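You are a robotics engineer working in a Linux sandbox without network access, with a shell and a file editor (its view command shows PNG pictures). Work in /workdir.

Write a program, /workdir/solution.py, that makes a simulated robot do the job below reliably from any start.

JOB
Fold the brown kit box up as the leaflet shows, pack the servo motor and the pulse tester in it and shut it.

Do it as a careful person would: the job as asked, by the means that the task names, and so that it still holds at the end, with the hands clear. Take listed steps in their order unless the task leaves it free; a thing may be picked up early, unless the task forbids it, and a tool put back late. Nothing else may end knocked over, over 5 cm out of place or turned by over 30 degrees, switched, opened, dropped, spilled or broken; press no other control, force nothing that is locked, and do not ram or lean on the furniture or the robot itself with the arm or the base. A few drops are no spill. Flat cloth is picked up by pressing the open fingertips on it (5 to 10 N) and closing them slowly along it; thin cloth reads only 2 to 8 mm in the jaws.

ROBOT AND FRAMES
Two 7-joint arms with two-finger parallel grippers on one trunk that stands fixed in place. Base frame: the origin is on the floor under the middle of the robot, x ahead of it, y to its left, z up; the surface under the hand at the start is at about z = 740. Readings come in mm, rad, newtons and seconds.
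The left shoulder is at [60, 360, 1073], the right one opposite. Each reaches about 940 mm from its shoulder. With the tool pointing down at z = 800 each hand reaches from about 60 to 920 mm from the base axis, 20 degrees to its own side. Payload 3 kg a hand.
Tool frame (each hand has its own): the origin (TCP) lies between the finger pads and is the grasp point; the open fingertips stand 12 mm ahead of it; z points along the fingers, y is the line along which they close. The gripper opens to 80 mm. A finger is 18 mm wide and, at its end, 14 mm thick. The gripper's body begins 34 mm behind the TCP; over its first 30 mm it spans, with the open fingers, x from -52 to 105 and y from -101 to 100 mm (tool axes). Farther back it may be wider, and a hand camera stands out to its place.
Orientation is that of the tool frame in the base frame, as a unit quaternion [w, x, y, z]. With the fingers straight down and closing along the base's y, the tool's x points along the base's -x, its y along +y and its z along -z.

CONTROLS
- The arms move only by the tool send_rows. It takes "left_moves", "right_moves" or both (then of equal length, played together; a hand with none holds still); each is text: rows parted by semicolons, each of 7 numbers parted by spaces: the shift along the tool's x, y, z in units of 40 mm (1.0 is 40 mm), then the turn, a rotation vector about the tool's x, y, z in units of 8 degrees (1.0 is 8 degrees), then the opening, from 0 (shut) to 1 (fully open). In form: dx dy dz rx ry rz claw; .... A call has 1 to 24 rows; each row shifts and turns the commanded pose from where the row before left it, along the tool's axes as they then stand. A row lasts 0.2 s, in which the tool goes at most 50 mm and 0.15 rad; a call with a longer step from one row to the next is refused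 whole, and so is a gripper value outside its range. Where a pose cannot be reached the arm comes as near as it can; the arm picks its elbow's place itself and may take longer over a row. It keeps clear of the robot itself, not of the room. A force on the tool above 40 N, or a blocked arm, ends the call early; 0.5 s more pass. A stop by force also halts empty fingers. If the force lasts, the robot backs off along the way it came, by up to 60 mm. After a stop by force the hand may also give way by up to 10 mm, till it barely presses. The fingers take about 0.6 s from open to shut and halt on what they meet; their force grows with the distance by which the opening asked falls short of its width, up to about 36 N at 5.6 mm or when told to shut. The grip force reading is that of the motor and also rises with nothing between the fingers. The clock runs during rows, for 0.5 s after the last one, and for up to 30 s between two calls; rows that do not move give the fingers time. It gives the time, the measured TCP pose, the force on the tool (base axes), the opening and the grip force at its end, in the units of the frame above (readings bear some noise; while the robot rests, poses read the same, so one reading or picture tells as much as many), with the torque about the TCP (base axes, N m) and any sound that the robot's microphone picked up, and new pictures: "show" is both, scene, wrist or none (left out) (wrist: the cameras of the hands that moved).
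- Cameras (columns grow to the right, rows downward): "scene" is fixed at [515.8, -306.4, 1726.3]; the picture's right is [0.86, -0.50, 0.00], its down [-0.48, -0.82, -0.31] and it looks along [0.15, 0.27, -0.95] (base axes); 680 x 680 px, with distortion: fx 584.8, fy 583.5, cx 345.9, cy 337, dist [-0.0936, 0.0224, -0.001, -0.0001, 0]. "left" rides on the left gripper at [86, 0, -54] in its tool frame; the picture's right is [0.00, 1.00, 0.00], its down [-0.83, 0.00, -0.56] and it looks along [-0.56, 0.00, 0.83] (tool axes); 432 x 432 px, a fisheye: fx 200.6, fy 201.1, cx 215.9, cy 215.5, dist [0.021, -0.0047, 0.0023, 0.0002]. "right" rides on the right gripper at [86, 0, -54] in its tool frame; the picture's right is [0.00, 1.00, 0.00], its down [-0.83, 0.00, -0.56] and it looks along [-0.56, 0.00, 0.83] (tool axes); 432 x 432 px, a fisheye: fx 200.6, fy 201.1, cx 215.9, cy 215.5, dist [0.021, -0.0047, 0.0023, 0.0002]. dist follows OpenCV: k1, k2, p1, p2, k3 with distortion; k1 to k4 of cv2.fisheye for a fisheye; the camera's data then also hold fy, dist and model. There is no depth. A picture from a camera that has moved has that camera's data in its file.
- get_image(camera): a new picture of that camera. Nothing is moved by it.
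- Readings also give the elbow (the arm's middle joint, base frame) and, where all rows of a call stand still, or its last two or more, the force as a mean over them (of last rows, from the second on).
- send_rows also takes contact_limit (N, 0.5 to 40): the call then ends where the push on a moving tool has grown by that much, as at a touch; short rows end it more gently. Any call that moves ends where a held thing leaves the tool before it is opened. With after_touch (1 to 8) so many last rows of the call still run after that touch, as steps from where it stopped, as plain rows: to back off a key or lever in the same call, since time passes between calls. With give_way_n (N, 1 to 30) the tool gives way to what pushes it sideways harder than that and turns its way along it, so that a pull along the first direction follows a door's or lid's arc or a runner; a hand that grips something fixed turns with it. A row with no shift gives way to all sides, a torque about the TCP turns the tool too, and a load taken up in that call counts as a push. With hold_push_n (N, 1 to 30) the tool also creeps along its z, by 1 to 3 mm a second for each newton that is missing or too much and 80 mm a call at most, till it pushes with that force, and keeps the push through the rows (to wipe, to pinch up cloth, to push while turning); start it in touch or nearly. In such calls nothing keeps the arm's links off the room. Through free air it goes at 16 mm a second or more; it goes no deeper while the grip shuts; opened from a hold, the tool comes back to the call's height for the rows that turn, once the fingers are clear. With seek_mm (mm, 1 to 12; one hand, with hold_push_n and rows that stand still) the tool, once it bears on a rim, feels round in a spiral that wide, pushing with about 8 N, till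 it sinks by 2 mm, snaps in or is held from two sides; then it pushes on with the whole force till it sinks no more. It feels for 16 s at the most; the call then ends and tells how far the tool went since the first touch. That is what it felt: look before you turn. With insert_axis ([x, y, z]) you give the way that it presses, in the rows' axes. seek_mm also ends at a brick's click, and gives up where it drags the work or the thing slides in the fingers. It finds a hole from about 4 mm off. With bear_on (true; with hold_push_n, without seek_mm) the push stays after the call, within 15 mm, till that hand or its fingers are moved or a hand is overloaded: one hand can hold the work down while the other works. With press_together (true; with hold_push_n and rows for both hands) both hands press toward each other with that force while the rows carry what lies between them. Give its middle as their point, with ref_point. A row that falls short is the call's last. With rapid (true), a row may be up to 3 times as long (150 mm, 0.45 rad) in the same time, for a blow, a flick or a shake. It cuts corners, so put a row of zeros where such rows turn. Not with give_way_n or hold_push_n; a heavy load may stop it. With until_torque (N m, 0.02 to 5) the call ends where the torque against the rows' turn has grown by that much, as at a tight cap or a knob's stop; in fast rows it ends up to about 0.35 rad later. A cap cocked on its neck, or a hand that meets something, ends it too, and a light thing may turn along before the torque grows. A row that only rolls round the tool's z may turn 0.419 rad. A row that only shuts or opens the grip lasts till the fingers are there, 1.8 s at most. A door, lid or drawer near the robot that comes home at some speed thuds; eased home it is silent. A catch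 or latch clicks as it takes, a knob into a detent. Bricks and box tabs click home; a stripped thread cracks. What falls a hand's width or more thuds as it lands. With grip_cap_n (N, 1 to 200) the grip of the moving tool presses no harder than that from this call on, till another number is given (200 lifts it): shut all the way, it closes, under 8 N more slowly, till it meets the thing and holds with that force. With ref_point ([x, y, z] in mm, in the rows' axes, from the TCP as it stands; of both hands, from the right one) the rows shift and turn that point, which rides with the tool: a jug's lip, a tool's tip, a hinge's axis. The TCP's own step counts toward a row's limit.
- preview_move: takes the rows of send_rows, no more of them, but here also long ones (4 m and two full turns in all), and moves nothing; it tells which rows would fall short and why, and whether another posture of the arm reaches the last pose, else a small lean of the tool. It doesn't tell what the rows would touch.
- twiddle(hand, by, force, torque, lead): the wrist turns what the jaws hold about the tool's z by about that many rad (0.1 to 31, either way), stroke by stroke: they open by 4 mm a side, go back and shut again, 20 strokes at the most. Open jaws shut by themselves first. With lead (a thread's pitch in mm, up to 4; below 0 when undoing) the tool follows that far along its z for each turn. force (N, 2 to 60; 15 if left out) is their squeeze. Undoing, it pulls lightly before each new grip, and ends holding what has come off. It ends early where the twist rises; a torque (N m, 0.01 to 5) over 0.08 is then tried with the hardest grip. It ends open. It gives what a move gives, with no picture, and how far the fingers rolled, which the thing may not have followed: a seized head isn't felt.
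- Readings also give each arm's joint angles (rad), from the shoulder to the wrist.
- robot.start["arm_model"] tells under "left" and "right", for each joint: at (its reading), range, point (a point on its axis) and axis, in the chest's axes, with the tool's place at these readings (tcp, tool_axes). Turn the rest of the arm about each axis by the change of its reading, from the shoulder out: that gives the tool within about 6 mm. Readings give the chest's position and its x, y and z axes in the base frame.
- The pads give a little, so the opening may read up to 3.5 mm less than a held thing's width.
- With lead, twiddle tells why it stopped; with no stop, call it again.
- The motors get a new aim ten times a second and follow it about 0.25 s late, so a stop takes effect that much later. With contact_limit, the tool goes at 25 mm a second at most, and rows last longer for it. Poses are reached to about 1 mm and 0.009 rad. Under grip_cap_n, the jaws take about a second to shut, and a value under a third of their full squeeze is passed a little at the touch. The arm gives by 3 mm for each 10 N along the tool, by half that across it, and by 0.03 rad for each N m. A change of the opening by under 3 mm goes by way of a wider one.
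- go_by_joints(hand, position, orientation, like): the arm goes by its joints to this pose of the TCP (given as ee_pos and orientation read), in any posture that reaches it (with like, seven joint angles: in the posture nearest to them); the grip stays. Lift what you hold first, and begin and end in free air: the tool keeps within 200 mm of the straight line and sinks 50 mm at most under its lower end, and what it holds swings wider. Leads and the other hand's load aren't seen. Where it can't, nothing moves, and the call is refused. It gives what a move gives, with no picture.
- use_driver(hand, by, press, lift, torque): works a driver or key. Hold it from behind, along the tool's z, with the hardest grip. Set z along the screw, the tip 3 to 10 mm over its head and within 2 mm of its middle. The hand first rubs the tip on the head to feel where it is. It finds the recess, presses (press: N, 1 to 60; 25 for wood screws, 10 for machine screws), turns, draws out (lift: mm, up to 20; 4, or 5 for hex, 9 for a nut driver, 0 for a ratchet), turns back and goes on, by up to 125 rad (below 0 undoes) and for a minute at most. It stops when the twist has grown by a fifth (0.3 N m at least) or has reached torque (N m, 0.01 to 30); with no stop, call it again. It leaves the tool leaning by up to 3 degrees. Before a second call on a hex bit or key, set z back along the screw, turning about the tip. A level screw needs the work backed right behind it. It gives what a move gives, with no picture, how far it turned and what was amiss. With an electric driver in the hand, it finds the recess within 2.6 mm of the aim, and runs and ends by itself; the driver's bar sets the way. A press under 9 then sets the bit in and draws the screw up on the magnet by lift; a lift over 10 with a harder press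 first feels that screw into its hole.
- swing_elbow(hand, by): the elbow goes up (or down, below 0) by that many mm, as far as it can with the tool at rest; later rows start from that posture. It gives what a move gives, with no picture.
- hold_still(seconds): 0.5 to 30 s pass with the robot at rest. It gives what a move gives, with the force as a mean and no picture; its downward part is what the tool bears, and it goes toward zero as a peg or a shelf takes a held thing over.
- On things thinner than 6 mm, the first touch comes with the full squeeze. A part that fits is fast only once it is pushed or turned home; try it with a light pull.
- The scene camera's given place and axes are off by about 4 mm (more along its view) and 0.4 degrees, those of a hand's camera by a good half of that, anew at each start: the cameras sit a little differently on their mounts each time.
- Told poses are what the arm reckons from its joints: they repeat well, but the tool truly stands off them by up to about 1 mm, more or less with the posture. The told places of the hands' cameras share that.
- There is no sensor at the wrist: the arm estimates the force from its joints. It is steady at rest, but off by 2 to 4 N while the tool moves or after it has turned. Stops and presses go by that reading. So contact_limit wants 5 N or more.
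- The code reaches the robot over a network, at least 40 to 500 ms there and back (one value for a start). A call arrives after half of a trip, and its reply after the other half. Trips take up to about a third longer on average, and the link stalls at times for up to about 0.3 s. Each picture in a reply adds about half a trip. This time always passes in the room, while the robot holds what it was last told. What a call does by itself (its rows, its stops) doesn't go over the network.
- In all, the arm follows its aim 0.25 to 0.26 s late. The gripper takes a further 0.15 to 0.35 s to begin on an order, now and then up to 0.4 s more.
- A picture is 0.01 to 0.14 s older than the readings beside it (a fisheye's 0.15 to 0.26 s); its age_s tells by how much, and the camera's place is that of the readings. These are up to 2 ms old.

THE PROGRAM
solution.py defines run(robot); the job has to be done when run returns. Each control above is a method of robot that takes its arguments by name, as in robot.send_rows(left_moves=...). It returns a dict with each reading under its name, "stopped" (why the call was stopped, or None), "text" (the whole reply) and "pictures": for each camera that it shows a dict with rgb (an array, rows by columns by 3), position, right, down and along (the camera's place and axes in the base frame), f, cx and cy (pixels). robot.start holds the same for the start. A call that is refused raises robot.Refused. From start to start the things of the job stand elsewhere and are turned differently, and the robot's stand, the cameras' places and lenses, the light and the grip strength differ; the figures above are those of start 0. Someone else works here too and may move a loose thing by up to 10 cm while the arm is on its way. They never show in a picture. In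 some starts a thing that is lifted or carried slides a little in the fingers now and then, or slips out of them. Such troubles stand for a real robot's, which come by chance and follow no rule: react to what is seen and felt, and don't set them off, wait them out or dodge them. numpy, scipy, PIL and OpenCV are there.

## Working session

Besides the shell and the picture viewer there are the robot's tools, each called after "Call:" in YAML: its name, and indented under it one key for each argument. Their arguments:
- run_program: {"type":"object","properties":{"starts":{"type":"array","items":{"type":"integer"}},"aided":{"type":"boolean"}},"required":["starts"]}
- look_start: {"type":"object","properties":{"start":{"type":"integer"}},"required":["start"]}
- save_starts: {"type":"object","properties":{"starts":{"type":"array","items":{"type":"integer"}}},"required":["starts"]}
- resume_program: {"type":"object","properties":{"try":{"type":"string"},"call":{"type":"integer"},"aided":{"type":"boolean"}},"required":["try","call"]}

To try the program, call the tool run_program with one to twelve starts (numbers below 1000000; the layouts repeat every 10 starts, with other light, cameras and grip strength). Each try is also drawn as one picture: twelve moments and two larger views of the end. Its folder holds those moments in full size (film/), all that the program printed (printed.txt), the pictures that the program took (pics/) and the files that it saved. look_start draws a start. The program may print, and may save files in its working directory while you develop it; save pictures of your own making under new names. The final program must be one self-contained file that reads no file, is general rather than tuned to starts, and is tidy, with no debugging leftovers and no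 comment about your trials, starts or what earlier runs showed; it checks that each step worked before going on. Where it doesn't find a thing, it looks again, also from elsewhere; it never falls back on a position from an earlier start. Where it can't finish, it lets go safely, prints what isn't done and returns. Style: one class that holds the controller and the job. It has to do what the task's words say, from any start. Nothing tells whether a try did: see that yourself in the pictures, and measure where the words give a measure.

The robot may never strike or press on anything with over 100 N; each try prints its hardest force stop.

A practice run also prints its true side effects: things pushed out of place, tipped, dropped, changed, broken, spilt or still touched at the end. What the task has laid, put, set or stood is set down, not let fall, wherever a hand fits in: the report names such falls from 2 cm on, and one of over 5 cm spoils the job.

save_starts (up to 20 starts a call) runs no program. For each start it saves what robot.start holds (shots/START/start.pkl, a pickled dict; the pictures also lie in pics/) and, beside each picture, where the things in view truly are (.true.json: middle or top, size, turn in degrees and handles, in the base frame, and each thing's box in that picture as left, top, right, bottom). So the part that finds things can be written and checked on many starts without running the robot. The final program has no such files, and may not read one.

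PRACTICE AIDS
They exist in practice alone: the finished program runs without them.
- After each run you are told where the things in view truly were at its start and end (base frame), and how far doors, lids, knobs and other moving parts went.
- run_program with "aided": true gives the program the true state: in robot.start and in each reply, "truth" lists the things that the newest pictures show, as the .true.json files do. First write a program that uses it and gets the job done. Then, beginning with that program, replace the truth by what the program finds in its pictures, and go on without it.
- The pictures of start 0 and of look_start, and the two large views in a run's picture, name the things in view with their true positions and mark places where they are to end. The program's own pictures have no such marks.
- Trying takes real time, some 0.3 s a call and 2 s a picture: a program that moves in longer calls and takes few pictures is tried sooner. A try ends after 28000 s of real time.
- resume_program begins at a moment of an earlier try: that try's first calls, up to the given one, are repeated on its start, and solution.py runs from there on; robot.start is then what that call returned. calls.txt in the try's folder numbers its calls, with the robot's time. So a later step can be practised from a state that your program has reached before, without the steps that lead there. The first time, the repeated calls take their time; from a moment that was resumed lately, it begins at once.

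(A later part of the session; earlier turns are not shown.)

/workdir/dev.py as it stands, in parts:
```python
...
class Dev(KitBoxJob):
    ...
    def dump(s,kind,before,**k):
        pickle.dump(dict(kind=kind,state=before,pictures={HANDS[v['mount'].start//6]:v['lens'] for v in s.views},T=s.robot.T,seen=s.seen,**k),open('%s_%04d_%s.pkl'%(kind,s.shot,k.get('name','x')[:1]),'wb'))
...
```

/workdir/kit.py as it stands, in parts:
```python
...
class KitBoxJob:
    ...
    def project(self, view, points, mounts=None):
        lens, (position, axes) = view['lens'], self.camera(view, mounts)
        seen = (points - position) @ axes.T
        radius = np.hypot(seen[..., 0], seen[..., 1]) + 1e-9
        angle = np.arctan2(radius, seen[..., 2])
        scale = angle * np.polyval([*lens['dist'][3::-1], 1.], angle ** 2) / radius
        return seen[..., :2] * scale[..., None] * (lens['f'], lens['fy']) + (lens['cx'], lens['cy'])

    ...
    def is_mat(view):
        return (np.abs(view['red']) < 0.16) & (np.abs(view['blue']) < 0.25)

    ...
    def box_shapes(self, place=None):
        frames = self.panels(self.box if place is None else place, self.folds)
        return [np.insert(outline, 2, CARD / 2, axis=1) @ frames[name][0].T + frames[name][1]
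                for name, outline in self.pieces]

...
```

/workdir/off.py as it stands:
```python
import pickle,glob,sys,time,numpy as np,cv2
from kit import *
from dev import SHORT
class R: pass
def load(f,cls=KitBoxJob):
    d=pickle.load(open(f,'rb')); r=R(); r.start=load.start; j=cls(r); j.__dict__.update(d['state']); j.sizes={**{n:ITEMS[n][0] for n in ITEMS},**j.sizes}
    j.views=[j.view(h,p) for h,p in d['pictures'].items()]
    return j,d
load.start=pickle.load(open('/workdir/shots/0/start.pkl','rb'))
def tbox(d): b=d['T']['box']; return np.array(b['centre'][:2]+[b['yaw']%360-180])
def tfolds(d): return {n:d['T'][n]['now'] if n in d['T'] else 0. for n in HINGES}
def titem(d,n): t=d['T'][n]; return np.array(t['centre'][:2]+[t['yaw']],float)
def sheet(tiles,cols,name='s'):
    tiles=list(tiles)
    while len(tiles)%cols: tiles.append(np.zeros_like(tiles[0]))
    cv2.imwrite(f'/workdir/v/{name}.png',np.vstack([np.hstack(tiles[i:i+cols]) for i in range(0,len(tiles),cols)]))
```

View /workdir/v/s.png

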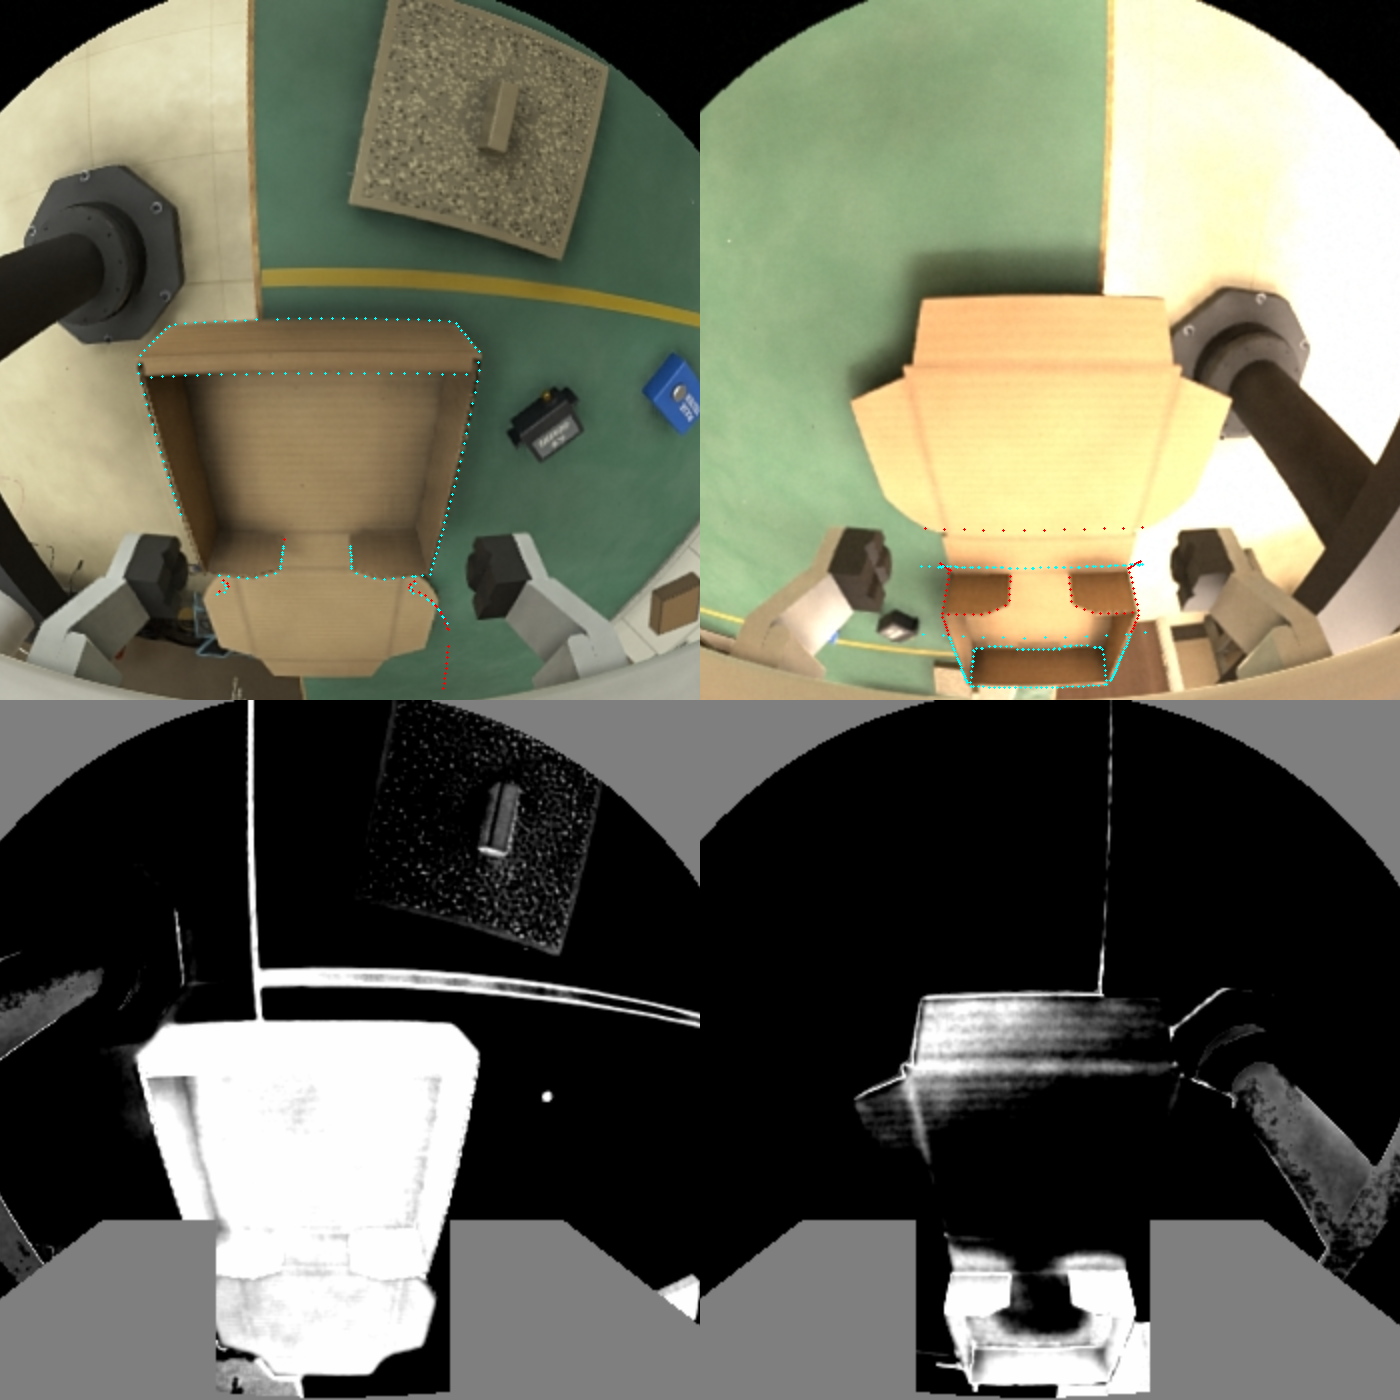

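```bash
cd /workdir; cat > tx1.py <<'E'
from off import *
np.set_printoptions(precision=2,suppress=True,linewidth=200)
rows=[];seen=set()
for r in sorted(glob.glob('runs/0[34]*_start*'))[::-1]:
    st=r.split('start')[1]
    fs=sorted(glob.glob(r+'/box_*.pkl'))
    if st in seen or len(fs)<3: continue
    try: j,d=load(fs[1])
    except Exception as e: continue
    if len(j.views)!=2 or j.folds['far side']>20 or 'box' not in d['T']: continue
    seen.add(st); j.box=tbox(d); j.folds=tfolds(d)
    for h,v in zip('lr',j.views):
        rgb=v['lens']['rgb'].astype(float)
        m=np.zeros((432,432),np.uint8)
        for s in j.box_shapes(): cv2.fillPoly(m,[np.int32(j.project(v,np.linspace(s,np.roll(s,-1,0),4,False,axis=1).reshape(-1,3)))],1)
        card=(cv2.erode(m,np.ones((7,7)))>0)&(v['valid']>0)
        mat=j.is_mat(v)&(v['valid']>0)
        P=np.array([(x,y,740.) for x in np.arange(380,500,4) for y in np.arange(-500,200,4)]); px=np.int32(j.project(v,P)); px=px[(px>=0).all(1)&(px<432).all(1)]
        fl=np.zeros((432,432),bool); fl[px[:,1],px[:,0]]=True; fl&=(cv2.dilate(m,np.ones((9,9)))==0)&(v['valid']>0)&(v['light']>0.9)
        f=lambda k:np.array([np.median(v[c][k]) for c in('red','blue','light')])
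        rows.append((np.median(rgb[mat][:,1]),st,h,np.median(rgb[mat],0).astype(int),np.median(rgb[card],0).astype(int),f(card),np.median(rgb[fl],0).astype(int),f(fl),np.mean(v['card'][card]).round(2),np.mean(v['card'][fl]).round(2),np.mean(rgb[card][:,0]>250).round(2)))
rows.sort(key=lambda r:r[0]); print(len(rows))
for r in rows[:6]+rows[6:-14:8]+rows[-14:]: print(*r[1:])
pickle.dump(rows,open('v/rows.pkl','wb'))
print('worst card',[(r[1],r[2],float(r[8])) for r in sorted(rows,key=lambda r:r[8])[:8]])
print('worst floor',[(r[1],r[2],float(r[9])) for r in sorted(rows,key=lambda r:-r[9])[:8]])
E
python tx1.py
```

```text
108
0 r [44 57 42] [101  77  52] [ 0.49 -0.1   1.35] [153 136 108] [0.35 0.04 2.32] 0.85 -1.0 0.0
57 r [54 66 48] [122  90  60] [ 0.47 -0.1   1.35] [174 147 112] [0.34 0.04 2.17] 0.85 -0.98 0.0
68 r [57 74 59] [126  99  72] [ 0.47 -0.1   1.34] [148 132 104] [ 0.36 -0.02  1.76] 0.91 -0.66 0.0
37 r [59 74 58] [125  96  68] [ 0.47 -0.1   1.29] [193 170 138] [0.34 0.03 2.24] 0.93 -1.0 0.0
5 l [59 75 56] [122  94  62] [ 0.48 -0.11  1.24] [184 161 122] [0.35 0.01 2.11] 0.95 -0.94 0.0
48 r [58 76 60] [121  96  68] [ 0.47 -0.1   1.26] [176 160 132] [0.34 0.04 2.06] 0.96 -1.0 0.0
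0 l [63 76 56] [126  94  62] [ 0.47 -0.11  1.23] [181 154 117] [0.34 0.01 1.99] 0.94 -0.98 0.0
36 r [62 82 63] [133 107  75] [ 0.47 -0.11  1.3 ] [185 169 136] [0.34 0.03 2.03] 0.93 -1.0 0.0
60 l [63 85 66] [124 103  71] [ 0.47 -0.11  1.2 ] [178 166 130] [0.35 0.01 1.92] 0.95 -0.97 0.0
47 l [66 87 65] [129 104  70] [ 0.47 -0.11  1.19] [156 142 105] [ 0.36 -0.01  1.61] 0.96 -0.86 0.0
49 r [68 90 69] [138 113  77] [ 0.47 -0.1   1.24] [197 183 144] [0.34 0.03 1.99] 0.95 -1.0 0.0
24 r [71 91 71] [150 119  84] [ 0.47 -0.1   1.3 ] [208 189 153] [0.34 0.02 2.03] 0.92 -1.0 0.0
24 l [71 93 73] [151 123  87] [ 0.46 -0.11  1.31] [196 180 144] [0.34 0.   1.9 ] 0.92 -0.99 0.0
59 r [70 95 75] [144 120  85] [ 0.47 -0.1   1.26] [200 188 152] [0.35 0.01 1.95] 0.95 -1.0 0.0
9 l [74 96 77] [156 127  92] [ 0.46 -0.11  1.31] [215 197 159] [ 0.35 -0.    2.01] 0.92 -0.99 0.0
66 r [ 81 100  76] [169 130  89] [ 0.45 -0.1   1.29] [225 195 153] [0.34 0.03 1.92] 0.89 -1.0 0.0
7 r [ 83 101  77] [174 131  90] [ 0.45 -0.1   1.29] [218 184 140] [ 0.34 -0.    1.8 ] 0.86 -0.89 0.0
21 l [ 83 103  80] [166 131  90] [ 0.45 -0.11  1.26] [236 210 164] [0.33 0.01 2.  ] 0.87 -0.99 0.0
65 l [ 78 104  83] [154 128  91] [ 0.46 -0.11  1.23] [219 206 165] [0.34 0.   1.95] 0.93 -0.99 0.0
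50 l [ 80 104  79] [158 130  88] [ 0.45 -0.11  1.24] [212 194 149] [0.34 0.01 1.84] 0.89 -0.99 0.0
27 l [ 86 104  77] [165 125  82] [ 0.46 -0.11  1.19] [234 201 150] [0.34 0.01 1.89] 0.9 -0.98 0.0
54 r [ 75 105  83] [159 137  98] [ 0.46 -0.1   1.3 ] [216 211 172] [0.34 0.03 1.97] 0.93 -1.0 0.0
32 l [ 82 105  79] [169 136  92] [ 0.45 -0.11  1.29] [217 194 149] [0.34 0.   1.83] 0.91 -1.0 0.0
65 r [ 78 106  84] [161 135  97] [ 0.46 -0.1   1.27] [249 241 198] [0.32 0.03 2.24] 0.93 -1.0 0.0
40 l [ 83 109  88] [150 121  86] [ 0.47 -0.12  1.11] [220 201 162] [ 0.34 -0.    1.82] 0.97 -0.98 0.0
2 r [ 88 113  91] [176 142 102] [ 0.45 -0.11  1.25] [243 222 180] [0.34 0.01 1.93] 0.93 -1.0 0.0
40 r [ 89 114  90] [171 138  97] [ 0.46 -0.11  1.2 ] [218 196 156] [0.35 0.   1.7 ] 0.94 -0.88 0.0
51 l [ 90 115  89] [175 142  98] [ 0.45 -0.11  1.22] [227 206 157] [ 0.34 -0.01  1.76] 0.9 -0.96 0.0
3 l [ 90 120  95] [177 147 105] [ 0.45 -0.11  1.22] [250 232 185] [0.34 0.   1.92] 0.9 -0.96 0.0
55 r [ 87 124 108] [181 161 127] [ 0.45 -0.1   1.29] [255 255 253] [0.34 0.13 2.03] 0.92 -1.0 0.0
62 r [149 176 131] [255 215 144] [ 0.33 -0.1   1.22] [255 255 253] [0.16 0.28 1.44] -0.24 -1.0 0.94
worst card [('62', 'r', -0.23999999463558197), ('0', 'r', 0.8500000238418579), ('57', 'r', 0.8500000238418579), ('7', 'r', 0.8600000143051147), ('47', 'r', 0.8700000047683716), ('50', 'r', 0.8700000047683716), ('66', 'l', 0.8700000047683716), ('21', 'l', 0.8700000047683716)]
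worst floor [('68', 'r', -0.6600000262260437), ('47', 'r', -0.7900000214576721), ('53', 'r', -0.800000011920929), ('51', 'r', -0.8100000023841858), ('47', 'l', -0.8600000143051147), ('4', 'r', -0.8600000143051147), ('45', 'l', -0.8799999952316284), ('40', 'r', -0.8799999952316284)]
```

```bash
cd /workdir; ls; cat src/build.sh; wc -l src/*.py; cat src/head.py
```

```text
__pycache__
cam.py
dev.py
drop.py
edge0.py
geo0.py
job.py
kin.py
kit.py
lg.sh
lg2.sh
lib.py
mont.py
off.py
pics
reach.py
runs
sheet.py
shots
solution.py
src
src_041
st.sh
start0
t1.py
t2.py
t3.py
t4.py
t5.py
t6.py
t7.py
t8.py
tc1.py
tg.py
tg2.py
ti1.py
ti2.py
ti3.py
ti4.py
ti5.py
ti6.py
tv1.py
tv2.py
tv3.py
tv4.py
tv5.py
tv6.py
tx1.py
v
#!/bin/bash
cd /workdir/src; cat head.py motion.py see.py look.py fold.py pack.py top.py > /workdir/kit.py
  325 src/fold.py
  117 src/head.py
   74 src/look.py
  199 src/motion.py
  174 src/pack.py
  412 src/see.py
  134 src/top.py
 1435 total
"""Fold the brown kit box, pack the servo motor and the pulse tester in it, and shut it.

Lengths are in mm and angles in degrees. Box axes: u runs across the box (away from the robot),
v toward its front wall, and heights count from the table. A box place is (x, y, yaw); a waypoint
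is (TCP position, tool axes, opening).

A fingertip cannot get under flat card on a table, so the blank is first slid till part of it
overhangs the table's edge. Card springs back, so every crease is folded well past its angle.
"""
import itertools
import re
from contextlib import suppress
from functools import partial

import cv2
import numpy as np
from scipy.spatial.transform import Rotation

X, Y, Z = np.eye(3)
HANDS = ('left', 'right')
SHOULDER = {'left': np.array([60., 360.]), 'right': np.array([60., -360.])}
SIDEWAYS = {'left': -90., 'right': 90.}  # yaw that turns a hand's camera away from the other hand
ELBOW_OUT = [-0.7, 1.2, 1.35, 1.7, -1.2, 1.3]  # first six joints of an arm whose elbow stands out to its side
TABLE = 740.
TIP = 12.2  # from the TCP to the fingertips
LENS = 86.  # from the TCP to the hand's camera, along the tool's x
REACH = 780.  # from the shoulder, with the tool upright
DEPTH = 298.  # of the part of the table where an upright hand has room
RIM = 6.  # bare table between its edge and the green mat
HOVER, OVER_LID = 150., 260.  # fingertip heights that clear the box, and its raised lid
TRIES = 6

# Each panel: the panel it hangs on, the way it points when flat, and its crease's distance that way.
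HINGES = {
    'far side': ('base', X, 81.5), 'near side': ('base', -X, 81.5),
    'far front ear': ('far side', Y, 83.), 'near front ear': ('near side', Y, 83.),
    'far back ear': ('far side', -Y, 83.), 'near back ear': ('near side', -Y, 83.),
    'front wall': ('base', Y, 86.5), 'wall top': ('front wall', Y, 134.5),
    'inner wall': ('wall top', Y, 141.5),
    'back wall': ('base', -Y, 86.5), 'lid': ('back wall', -Y, 134.5), 'flap': ('lid', -Y, 297.5),
    'far wing': ('lid', X, 77.), 'near wing': ('lid', -X, 77.),
}
# Convex outlines (u, v) in the flat blank. Only the far half is given.
MIDDLE_OUTLINES = {
    'base': [(81.5, -86.5), (81.5, 86.5)],
    'front wall': [(82.4, 86.5), (82.4, 134.5)],
    'wall top': [(78.4, 134.5), (78.4, 141.5)],
    'inner wall': [(78.4, 141.5), (75.8, 186.4)],
    'back wall': [(81., -134.5), (81., -86.5)],
    'lid': [(77., -297.5), (77., -134.5)],
    'flap': [(60., -337.), (72., -297.5)],
}
SIDE_OUTLINES = {
    'side': [(81.5, -83.), (129.5, -83.), (129.5, 83.), (81.5, 83.)],
    'front ear': [(85.5, 83.), (127.3, 83.), (127.3, 122.4), (118., 142.4), (85.5, 142.4)],
    'back ear': [(85.5, -138.4), (118., -138.4), (127.3, -118.4), (127.3, -83.), (85.5, -83.)],
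    'wing': [(77., -290.), (116.5, -275.), (116.5, -184.5), (109., -167.), (100., -154.),
             (90., -145.), (77., -140.)],
    'tab': [(28., 186.4), (61., 186.4), (61., 189.5), (28., 189.5)],
}
FRONT_END, FLAP_END = 186.4, -337.
CARD, WALL = 3., 51.5  # thickness of the card, and height of the folded walls
EAR_FOLDED = 74.
# Angles at which the lid's creases come to rest.
LID_UP = {'back wall': 37., 'lid': 17.}
LID_DOWN = {'back wall': 1., 'lid': 4.}
LID_SHUT = {'back wall': 88., 'lid': 92., 'flap': 86.}

# The things to pack: length, width and height of the body, lying flat and standing on edge.
ITEMS = {'servo motor': [(40., 32., 20.), (44., 20., 36.)], 'pulse tester': [(64., 40., 15.), (64., 16., 40.)]}
STANDING_OUT = {'servo motor': 7., 'pulse tester': 0.}  # thin parts, beyond the body
# Colours as log(red / green) and log(blue / green), both less those of the mat.
SERVO_GREY = (0.28, 0.17)

# Maps of the table top: the place of their first cell, a cell's size, and their cells along x and y.
MAP_CORNER, CELL, MAP_CELLS = np.array([400., -720.]), 2., (300, 610)
# Where the two hands go to survey the table, each as (x, y).
STATIONS = [((620., 130.), (620., -260.)), ((690., 280.), (690., -110.)), ((770., 150.), (770., -240.)),
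            ((540., 0.), (540., -400.))]


def turn(axis, angle):
    return Rotation.from_rotvec(np.radians(angle) * np.asarray(axis) / np.linalg.norm(axis)).as_matrix()


def facing(yaw):
    """Tool axes with the fingers straight down; at yaw 0 they close along y."""
    return turn(Z, yaw) @ np.diag([-1., 1., -1.])


def ray(angle):
    return np.array([np.cos(np.radians(angle)), np.sin(np.radians(angle))])


def span(start, end, step):
    """Values after start up to end, at most step apart."""
    return np.linspace(start, end, int(abs(end - start) / step) + 2)[1:]


class KitBoxJob:
    def __init__(self, robot):
        self.robot = robot
        self.reply = robot.start
        self.aim = {hand: self.measured(hand, self.reply[hand + '_opening']) for hand in HANDS}
        self.clicks = 0  # heard from the tabs so far
        self.carrying = None  # the hand that holds one of the things
        self.views = []
        self.mounts = np.zeros(12)  # shift and turn of each hand's camera on its mount
        self.mount_weight = np.diag(np.tile(np.repeat([2.5, 0.25], 3), 2) ** -2.)
        self.edge = None  # a place on the table's edge, with u pointing onto the table
        self.box = np.zeros(3)
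        self.folds = dict.fromkeys(HINGES, 0.)
        self.items = {}  # last seen (x, y, yaw) of each thing to pack
        self.sizes = {}  # and its size as it lay then
        self.clutter = np.ones(MAP_CELLS, np.uint8)  # map of all that is in the way, or not yet seen
        self.pieces = self.cut_pieces()
```

```bash
cd /workdir; cat src/see.py
```

```text
    # ---- Cameras ----

    def snap(self, *hands):
        """Take pictures with these hands' cameras, fingers open and at rest."""
        self.move(**{hand: [self.aim[hand][:2] + (80.,)] * 3 for hand in hands}, show='wrist')
        for hand in hands:
            self.take_bearings(hand)
        self.views = [self.view(hand, self.reply['pictures'][hand]) for hand in hands]

    def view(self, hand, picture):
        """A picture with its colours reckoned against the mat's, and the gripper masked out."""
        rgb = cv2.GaussianBlur(picture['rgb'].astype(np.float32), (0, 0), 0.6) + 3
        rows, columns = np.indices(rgb.shape[:2])
        across, down = np.abs(columns - picture['cx']) / picture['f'], (rows - picture['cy']) / picture['fy']
        fingers = (down > 0.22) & (across > 0.29) & (across < 0.42 + 1.3 * (down - 0.1))
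        valid = (np.hypot(across, down) < 1.1) & (down < 0.66 - 0.17 * across ** 2) & ~fingers
        red, blue = np.log(rgb[..., 0] / rgb[..., 1]), np.log(rgb[..., 2] / rgb[..., 1])
        mat = valid & (red < -0.08) & (blue < 0.05) & (rgb[..., 1] > 20)
        if mat.sum() < 500:
            raise RuntimeError('the %s camera does not see the table' % hand)
        rgb = rgb / np.median(rgb[mat], axis=0)
        view = {'mount': slice(6 * HANDS.index(hand), 6 * HANDS.index(hand) + 6), 'lens': picture,
                'axes': np.array([picture['right'], picture['down'], picture['along']], float),
                'valid': valid.astype(np.float32), 'light': rgb[..., 1], 'warm': rgb[..., 0] - 1.27 * rgb[..., 1],
                'red': red - np.median(red[mat]), 'blue': blue - np.median(blue[mat])}
        return {**view, 'card': self.cardness(view) * valid}

    def camera(self, view, mounts=None):
        mount = (self.mounts if mounts is None else mounts)[view['mount']]
        axes = Rotation.from_rotvec(mount[3:], degrees=True).as_matrix() @ view['axes']
        return view['lens']['position'] + mount[:3] @ view['axes'], axes

    def project(self, view, points, mounts=None):
        lens, (position, axes) = view['lens'], self.camera(view, mounts)
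        seen = (points - position) @ axes.T
        radius = np.hypot(seen[..., 0], seen[..., 1]) + 1e-9
        angle = np.arctan2(radius, seen[..., 2])
        scale = angle * np.polyval([*lens['dist'][3::-1], 1.], angle ** 2) / radius
        return seen[..., :2] * scale[..., None] * (lens['f'], lens['fy']) + (lens['cx'], lens['cy'])

    @staticmethod
    def sample(image, pixels):
        grid = np.asarray(pixels, np.float32)
        flat = grid if grid.ndim == 3 else grid.reshape(-1, 1, 2)
        return cv2.remap(np.asarray(image, np.float32), flat, None, cv2.INTER_LINEAR).reshape(grid.shape[:-1])

    def from_above(self, view, image, corner=MAP_CORNER, cell=CELL, cells=MAP_CELLS):
        """An image laid out on the table's plane; the first index is along x."""
        plane = np.dstack([*(np.indices(cells) * cell + np.reshape(corner, (2, 1, 1))), np.full(cells, TABLE)])
        return self.sample(image * view['valid'], self.project(view, plane))

    def shadow(self, view, points):
        """Where points fall on the table's plane as this camera sees them."""
        position = self.camera(view)[0]
        drop = np.maximum(position[2] - points[..., 2:], 20.)
        return position[:2] + (points[..., :2] - position[:2]) * (position[2] - TABLE) / drop

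    @staticmethod
    def paint(shapes, corner=MAP_CORNER, cell=CELL, cells=MAP_CELLS):
        """A map of the convex hulls of sets of points."""
        image = np.zeros(cells, np.uint8)
        for shape in shapes:
            indices = np.round((np.asarray(shape)[:, :2] - corner) / cell * 8).astype(np.int32)
            cv2.fillConvexPoly(image, cv2.convexHull(indices[:, ::-1].copy()), 1, shift=3)
        return image

    @staticmethod
    def lookup(table_map, points):
        indices = np.round((np.asarray(points)[..., :2] - MAP_CORNER) / CELL).astype(int)
        indices = np.clip(indices, 0, np.subtract(MAP_CELLS, 1))
        return table_map[indices[..., 0], indices[..., 1]]

    @staticmethod
    def is_mat(view):
        return (np.abs(view['red']) < 0.16) & (np.abs(view['blue']) < 0.25)

    @staticmethod
    def cardness(view):
        """From -1 for what cannot be card to 1 for what looks like it."""
        orange = view['red'] - view['blue']
        signs = [(orange - 0.47) / 0.08, (view['red'] - 0.27) / 0.1, (view['blue'] + 0.75) / 0.1,
                 (1.7 - view['light']) / 0.2, (view['light'] - 0.3) / 0.15]
        return np.clip(np.min(signs, axis=0), -1., 1.)

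    # ---- The table ----

    def find_edge(self):
        """Fit a line to where the mat begins."""
        points = []
        for view in self.views:
            warm = self.from_above(view, view['warm'], cell=1., cells=(400, 1200))[:, ::8]
            mat = self.from_above(view, self.is_mat(view), cell=1., cells=(400, 1200))[:, ::8] > 0.5
            aside = MAP_CORNER[1] + 8 * np.arange(150) - view['lens']['position'][1]
            for column in np.flatnonzero(np.abs(aside) < 260):
                runs = np.flatnonzero(np.convolve(mat[8:, column], np.ones(10), 'valid') == 10) + 8
                if len(runs):
                    fall = np.maximum(-np.diff(warm[runs[0] - 5:runs[0] + 4, column]), 0.) ** 2 + 1e-9
                    points.append(MAP_CORNER + (runs[0] - 4.5 + np.arange(8) @ fall / fall.sum(), 8 * column))
        if len(points) < 20:
            raise RuntimeError("the table's edge is not in view")
        x, y = np.transpose(points)
        trials = [np.abs(x - slope * y - (x - slope * y)[:, None]) < 2.5 for slope in np.arange(-0.2, 0.2, 0.005)]
        on_line = max((row for trial in trials for row in trial), key=np.sum)
        slope, start = np.polyfit(y[on_line], x[on_line], 1)
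        self.edge = np.array([start - RIM, 0., -np.degrees(np.arctan(slope))])

    def map_clutter(self):
        """Strike from the clutter what shows as bare mat, tape or a part of the job."""
        bare = np.zeros(MAP_CELLS, np.uint8)
        for view in self.views:
            tape = (view['red'] > 0.2) & (view['blue'] < -0.2)
            bare |= self.from_above(view, self.is_mat(view) | tape) > 0.5
        job = [self.shadow(view, shape) for view in self.views for shape in self.box_shapes() + self.item_shapes()]
        bare |= cv2.dilate(self.paint(job), np.ones((11, 11), np.uint8))
        self.clutter &= 1 - cv2.morphologyEx(bare, cv2.MORPH_CLOSE, np.ones((7, 7), np.uint8))

    @staticmethod
    def room(occupied):
        """Map of the distance to the nearest occupied cell."""
        return CELL * np.minimum(cv2.distanceTransform(1 - occupied, cv2.DIST_L2, 5), 500.)

    # ---- The things to pack ----

    def block(self, place, size):
        return self.point(np.multiply(list(itertools.product((-0.5, 0.5), (-0.5, 0.5), (0., 1.))), size), place)

    def extent(self, name):
        """A thing's size as it lies, thin parts included."""
        return np.add(self.sizes[name], 2 * STANDING_OUT[name] * (X + Y))

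    def item_shape(self, name):
        return self.block(self.items[name], self.extent(name))

    def item_shapes(self, but=None):
        return [self.item_shape(name) for name in self.items if name != but]

    def walls(self, height=20.):
        return [shape for shape in self.box_shapes() if shape[:, 2].max() > TABLE + height]

    @staticmethod
    def colour_score(name, view):
        """From -1 to 1 for how much each pixel looks like a thing, its label included."""
        grey = (0.17 - np.hypot(view['red'] - SERVO_GREY[0], view['blue'] - SERVO_GREY[1])) / 0.06
        if name == 'servo motor':
            black = np.minimum((0.3 - view['light']) / 0.08, grey + 2.4)
            score = np.maximum(np.minimum(grey, (1.3 - view['light']) / 0.2), black)
        else:
            score = np.maximum((view['blue'] - view['red'] / 2 - 0.3) / 0.1, np.minimum(grey, 0.))
        _, labels, boxes, _ = cv2.connectedComponentsWithStats(np.uint8(score < 0.5), connectivity=4)
        label = (labels > 0) & (boxes[labels, cv2.CC_STAT_AREA] < 500) & (grey > -1.5)
        return cv2.morphologyEx(np.where(label, 1., np.clip(score, -1., 1.)), cv2.MORPH_OPEN, np.ones((3, 3)))

    def see_item(self, name):
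        """Look for a thing in the newest pictures; True if it is there."""
        found = []
        for view in self.views:
            score, position = self.colour_score(name, view), self.camera(view)[0]
            for middle in self.blobs(view, score):
                aside = np.linalg.norm(middle - position[:2]) / (position[2] - TABLE)
                for size, doubt in zip(ITEMS[name], (0., 0.12 * aside)) if aside < 1.4 else ():
                    overlap, place = self.fit_item(size, view, score, middle)
                    if overlap > 0.55 and self.lies_free(view, self.block(place, size)):
                        found.append((overlap - doubt - aside / 8, place, size))
        if found:
            _, self.items[name], self.sizes[name] = max(found, key=lambda sighting: sighting[0])
        return bool(found)

    def blobs(self, view, score):
        """Middles of the patches on the table that score well and have about the size of a thing."""
        mask = cv2.morphologyEx(np.uint8(self.from_above(view, score) > 0.2), cv2.MORPH_CLOSE, np.ones((3, 3)))
        _, _, boxes, middles = cv2.connectedComponentsWithStats(mask)
        return [middle for (_, _, *size, area), middle in zip(boxes, MAP_CORNER + CELL * middles[:, ::-1])
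                if 500 < area * CELL ** 2 < 6500 and max(size) * CELL < 115 and self.edge[0] - 60 < middle[0] < 960]

    def fit_item(self, size, view, score, middle):
        """Match a block's outline to a blob that a wall may partly hide; gives the overlap and the place."""
        corner, cells, slack = middle - 80., (161, 161), 16
        patch = self.from_above(view, score, corner, 1., cells)
        hidden = (self.paint([self.shadow(view, wall) for wall in self.walls()], corner, 1., cells) > 0) & (patch < 0)
        patch[hidden] = -0.2
        position = self.camera(view)[0]
        place = np.append(middle + (position[:2] - middle) * size[2] / 2 / (position[2] - TABLE), 0.)
        for yaws in (np.arange(0., 180., 6.), np.arange(-5., 5.1, 1.)):
            matches = []
            for yaw in place[2] + yaws:
                shape = self.shadow(view, self.block((*place[:2], yaw), size))
                outline = self.paint([shape], corner, 1., cells)[slack:-slack, slack:-slack].astype(np.float32)
                _, best, _, (j, i) = cv2.minMaxLoc(cv2.matchTemplate(patch, outline, cv2.TM_CCORR))
                matches.append((best, yaw, i, j, outline))
            _, yaw, i, j, outline = max(matches, key=lambda match: match[0])
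            place = np.array([place[0] + 0.9 * (i - slack), place[1] + 0.9 * (j - slack), yaw])
        window = slice(i, i + len(outline)), slice(j, j + len(outline))
        blob, outline = patch[window] > 0.2, outline > 0
        return np.sum(blob & outline) / (np.sum(blob | outline) - 0.7 * np.sum(outline & hidden[window])), place

    def lies_free(self, view, shape):
        """Whether mat or card shows round a shape, as it does not round a part of something else."""
        ring = np.abs(self.room(self.paint([self.shadow(view, shape)])) - 13) < 5
        ground = self.from_above(view, self.is_mat(view) | (view['red'] - view['blue'] > 0.47))
        return ground[ring].mean() > 0.55

    # ---- The box ----

    @staticmethod
    def cut_pieces():
        """The blank as convex pieces: (panel, outline counter-clockwise)."""
        pieces = [(name, half + [(-u, v) for u, v in half[::-1]]) for name, half in MIDDLE_OUTLINES.items()]
        for name, outline in SIDE_OUTLINES.items():
            for side, points in (('far ', outline), ('near ', [(-u, v) for u, v in outline[::-1]])):
                pieces.append(('inner wall' if name == 'tab' else side + name, points))
        return [(name, np.array(outline)) for name, outline in pieces]

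    def panels(self, place, folds):
        """For each panel, the turn and shift that take it from the flat blank to the base frame."""
        frames = {'base': (turn(Z, place[2]), np.append(place[:2], TABLE))}
        for name, (parent, outward, distance) in HINGES.items():
            fold, crease = turn(np.cross(outward, Z), folds[name]), distance * outward + CARD / 2 * Z
            axes, shift = frames[parent]
            frames[name] = axes @ fold, shift + axes @ (crease - fold @ crease)
        return frames

    def box_shapes(self, place=None):
        frames = self.panels(self.box if place is None else place, self.folds)
        return [np.insert(outline, 2, CARD / 2, axis=1) @ frames[name][0].T + frames[name][1]
                for name, outline in self.pieces]

    def depths(self, frames, origin, rays):
        """How far each ray goes till it meets the card (inf if it never does)."""
        nearest = np.full(len(rays), np.inf)
        for name, outline in self.pieces:
            axes, shift = frames[name]
            sides = np.roll(outline, -1, axis=0) - outline
            normals = np.vstack([np.insert(sides[:, ::-1] * (1, -1), 2, 0., axis=1), Z, -Z])
            limits = np.append(np.sum(normals[:-2, :2] * outline, axis=1), (CARD, 0.))
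            slopes = (normals @ axes.T) @ rays.T + 1e-12
            reach = (limits - normals @ ((origin - shift) @ axes))[:, None] / slopes
            enter = np.where(slopes < 0, reach, 0.).max(axis=0)
            leave = np.where(slopes > 0, reach, np.inf).min(axis=0)
            nearest = np.where(enter < leave, np.minimum(nearest, enter), nearest)
        return nearest

    def rim_points(self):
        """Points along the edges of both faces of every piece: panel, flat position, direction."""
        names, points, directions = [], [], []
        for name, outline in self.pieces:
            for start, end in zip(outline, np.roll(outline, -1, axis=0)):
                length = np.linalg.norm(end - start)
                count = int(length / 6)
                for share, face in [((i + 0.5) / count, face) for i in range(count) for face in (0., CARD)]:
                    names.append(name)
                    points.append((*start + share * (end - start), face))
                    directions.append((*(end - start) / length, 0.))
        return np.array(names), np.array(points), np.array(directions)

    @staticmethod
    def carried(frames, names, points):
        placed = np.zeros(points.shape)
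        for name, (axes, shift) in frames.items():
            placed[names == name] = points[names == name] @ axes.T + shift
        return placed

    def contours(self, view, frames, names, points, directions):
        """The rim points that lie on a visible contour: their indices, pixels and outward normals,
        and whether more card lies behind them."""
        origin = self.camera(view)[0]
        placed = self.carried(frames, names, points)
        distance = np.linalg.norm(placed - origin, axis=1)
        rays = (placed - origin) / distance[:, None]
        aside = np.cross(rays, self.carried(frames, names, points + directions) - placed)
        aside *= 0.001 / (np.linalg.norm(aside, axis=1, keepdims=True) + 1e-9)
        one, other = self.depths(frames, origin, np.vstack([rays + aside, rays - aside])).reshape(2, -1) - distance
        pixels = self.project(view, placed)
        normals = self.project(view, origin + rays + aside * np.where(one > other, 1., -1.)[:, None]) - pixels
        normals /= np.linalg.norm(normals, axis=1, keepdims=True) + 1e-12
        keep = np.flatnonzero((np.abs(np.minimum(one, other)) < 4) & (np.maximum(one, other) > 6)
                              & (self.sample(view['valid'], pixels) > 0.99))
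        return keep, pixels[keep], normals[keep], np.isfinite(np.maximum(one, other))[keep]

    def profiles(self, image, pixels, normals, offsets):
        """Samples of an image across a contour, each averaged a little along it."""
        across = pixels[:, None] + offsets[:, None] * normals[:, None]
        along = normals[:, None, ::-1] * (1, -1)
        return np.mean([self.sample(image, across + step * along) for step in (-1.2, 0., 1.2)], axis=0)

    def match_outline(self, view, pixels, normals, width):
        """How far out the step from card to mat lies from each contour pixel (nan if there is none)."""
        offsets = np.arange(-width - 2.5, width + 2.6, 0.5)
        warm, red, valid = (self.profiles(view[key], pixels, normals, offsets) for key in ('warm', 'red', 'valid'))
        fall = warm[:, 3:-7] + warm[:, 4:-6] - warm[:, 6:-4] - warm[:, 7:-3]
        fits = (red[:, :-10] > 0.3) & (np.abs(red[:, 10:]) < 0.17) & (valid[:, :-10] * valid[:, 10:] > 0.99)
        peaks = fits[:, 1:-1] & (fall[:, 1:-1] >= fall[:, :-2]) & (fall[:, 1:-1] > fall[:, 2:])
        merit = np.where(peaks, fall[:, 1:-1] / (1 + (offsets[6:-6] / width) ** 2), 0.)
        best, each = merit.argmax(axis=1), np.arange(len(pixels))
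        before, top, after = (fall[each, best + k] for k in range(3))
        found = offsets[6:-6][best] + 0.25 * (after - before) / np.maximum(2 * top - before - after, 1e-6)
        return np.where(merit[each, best] > 0.08, found, np.nan)

    def fit_box(self, loose, widths, calibrate=False):
        """Fit the box's place and folds to its outline against the mat; gives the share that fits.

        With calibrate the cameras' places on their mounts are refined too.
        """
        rim = self.rim_points()
        state = np.concatenate([self.box, list(self.folds.values()), self.mounts])
        prior, count = state.copy(), len(HINGES)
        weight = np.diag(np.concatenate([[1e-4] * 3, [0.03 if name in loose else 1. for name in HINGES], np.zeros(12)]))
        weight[-12:, -12:] = self.mount_weight * (1. if calibrate else 1e6)

        def frames(values):
            return self.panels(values[:3], dict(zip(HINGES, values[3:3 + count])))

        def offsets(values, matches):
            placed = self.carried(frames(values), *rim[:2])
            return np.concatenate([np.sum((self.project(view, placed[keep], values[-12:]) - target) * normals, axis=1)
                                   for view, keep, target, normals in matches])

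        for width in widths:
            matches, expected = [], 0
            for view in self.views:
                keep, pixels, normals, backed = self.contours(view, frames(state), *rim)
                on_table = self.shadow(view, self.carried(frames(state), *rim[:2])[keep])[:, 0] > self.edge[0] + 15
                keep, pixels, normals = (array[on_table & ~backed] for array in (keep, pixels, normals))
                if len(keep):
                    found = self.match_outline(view, pixels, normals, width)
                    good = np.isfinite(found)
                    matches.append((view, keep[good], (pixels + found[:, None] * normals)[good], normals[good]))
                    expected += len(keep)
            if sum(len(match[1]) for match in matches) < 30:
                return 0.
            errors = offsets(state, matches)
            slopes = np.transpose([offsets(nudged, matches) - errors for nudged in state + 0.01 * np.eye(len(state))])
            slopes /= 0.01
            step = np.zeros(len(state))
            for _ in range(6):
                trust = 1. / (1 + ((errors + slopes @ step) / (width / 5)) ** 2)
                normal = slopes.T @ (trust[:, None] * slopes) + weight
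                step = -np.linalg.solve(normal, slopes.T @ (trust * errors) + weight @ (state - prior))
            state = state + step
            self.box, self.mounts = state[:3], state[-12:]
            self.folds = dict(zip(HINGES, state[3:3 + count]))
        share = np.sum(np.abs(errors + slopes @ step) < 1.2) / expected
        if calibrate and share > 0.55:
            self.mount_weight = np.linalg.inv(np.linalg.inv(normal)[-12:, -12:])
        else:
            self.mounts = prior[-12:]
        return share

    def likeness(self, rim):
        """How well the box as it is reckoned explains the pictures: card within it, an edge at each contour."""
        frames, total = self.panels(self.box, self.folds), 0.
        rings = [np.linspace(shape, np.roll(shape, -1, axis=0), 4, False, axis=1).reshape(-1, 3)
                 for shape in self.box_shapes()]
        for view in self.views:
            covered = np.zeros(view['card'].shape, np.uint8)
            for ring in np.split(self.project(view, np.vstack(rings)), np.cumsum([len(ring) for ring in rings[:-1]])):
                cv2.fillPoly(covered, [np.int32(8 * ring)], 1, shift=3)
            total += cv2.mean(view['card'], covered)[0] * cv2.countNonZero(covered) / 25
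            _, pixels, normals, _ = self.contours(view, frames, *rim)
            if len(pixels):
                offsets = np.arange(-1.5, 2.)
                light, red = (self.profiles(view[key], pixels, normals, offsets) for key in ('light', 'red'))
                shade = np.log(np.maximum(light, 0.01))
                step = np.hypot(shade[:, 2:] - shade[:, :-2], red[:, 2:] - red[:, :-2]).max(axis=1)
                total += np.sum(np.tanh(step / 0.12) - 0.8)
        return total

    def scan_folds(self, expected):
        """Try each of these creases at all angles, alone and against the next one, and keep the likeliest."""
        moved = set(expected)
        for name, (parent, _, _) in HINGES.items():
            if parent in moved:
                moved.add(name)
        rim = self.rim_points()
        rim = [array[np.isin(rim[0], list(moved))] for array in rim]
        ways = [{name: 1} for name in expected]
        ways += [{HINGES[name][0]: 1, name: -1} for name in expected
                 if HINGES[name][0] in expected and np.allclose(HINGES[name][1], HINGES[HINGES[name][0]][1])]
        for steps in (np.arange(-120., 121., 5.), np.arange(-15., 16., 2.5), np.arange(-3., 3.1, 1.)):
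            for way in ways:
                start, trials = self.folds, []
                for step in steps:
                    self.folds = {**start, **{name: start[name] + sign * step for name, sign in way.items()}}
                    if not step or all(min(expected[name] - 15, -6) < self.folds[name] < max(expected[name] + 8, 60)
                                       for name in way):
                        trials.append((self.likeness(rim) - self.surprise(expected), self.folds))
                self.folds = max(trials, key=lambda trial: trial[0])[1]

    def surprise(self, expected):
        return sum(min(0.3 * abs(self.folds[name] - angle), 7.) for name, angle in expected.items())

    def search_box(self, around, distance, yaws):
        """Coarse search for the place at which the box covers the most card."""
        frames = self.panels(np.zeros(3), self.folds)
        names, points, _ = self.rim_points()
        middles = {name: np.append(outline.mean(axis=0), CARD / 2) for name, outline in self.pieces[::-1]}
        inside = 0.85 * points[::5] + 0.15 * np.array([middles[name] for name in names[::5]])
        spots = self.carried(frames, names[::5], inside) - TABLE * Z
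        spots = spots[spots[:, 2] < 70]
        maps = [cv2.GaussianBlur(self.from_above(view, view['card']), (0, 0), 2) for view in self.views]
        best = np.array(around, float)
        for reach, step, turns in ((distance, 10., np.arange(-yaws, yaws + 1, 5.)), (9., 3., np.arange(-4., 4.1, 1.))):
            steps = np.arange(-reach, reach + 1, step)
            shifts = np.array([(x, y, 0.) for x in steps for y in steps])
            trials = []
            for yaw in best[2] + turns:
                placed = self.point(spots, (*best[:2], yaw)) + shifts[:, None]
                scores = sum(self.lookup(card, self.shadow(view, placed)).sum(axis=1)
                             for view, card in zip(self.views, maps))
                trials.append((scores.max(), *best[:2] + shifts[scores.argmax(), :2], yaw))
            best = np.array(max(trials)[1:])
        self.box = best
```

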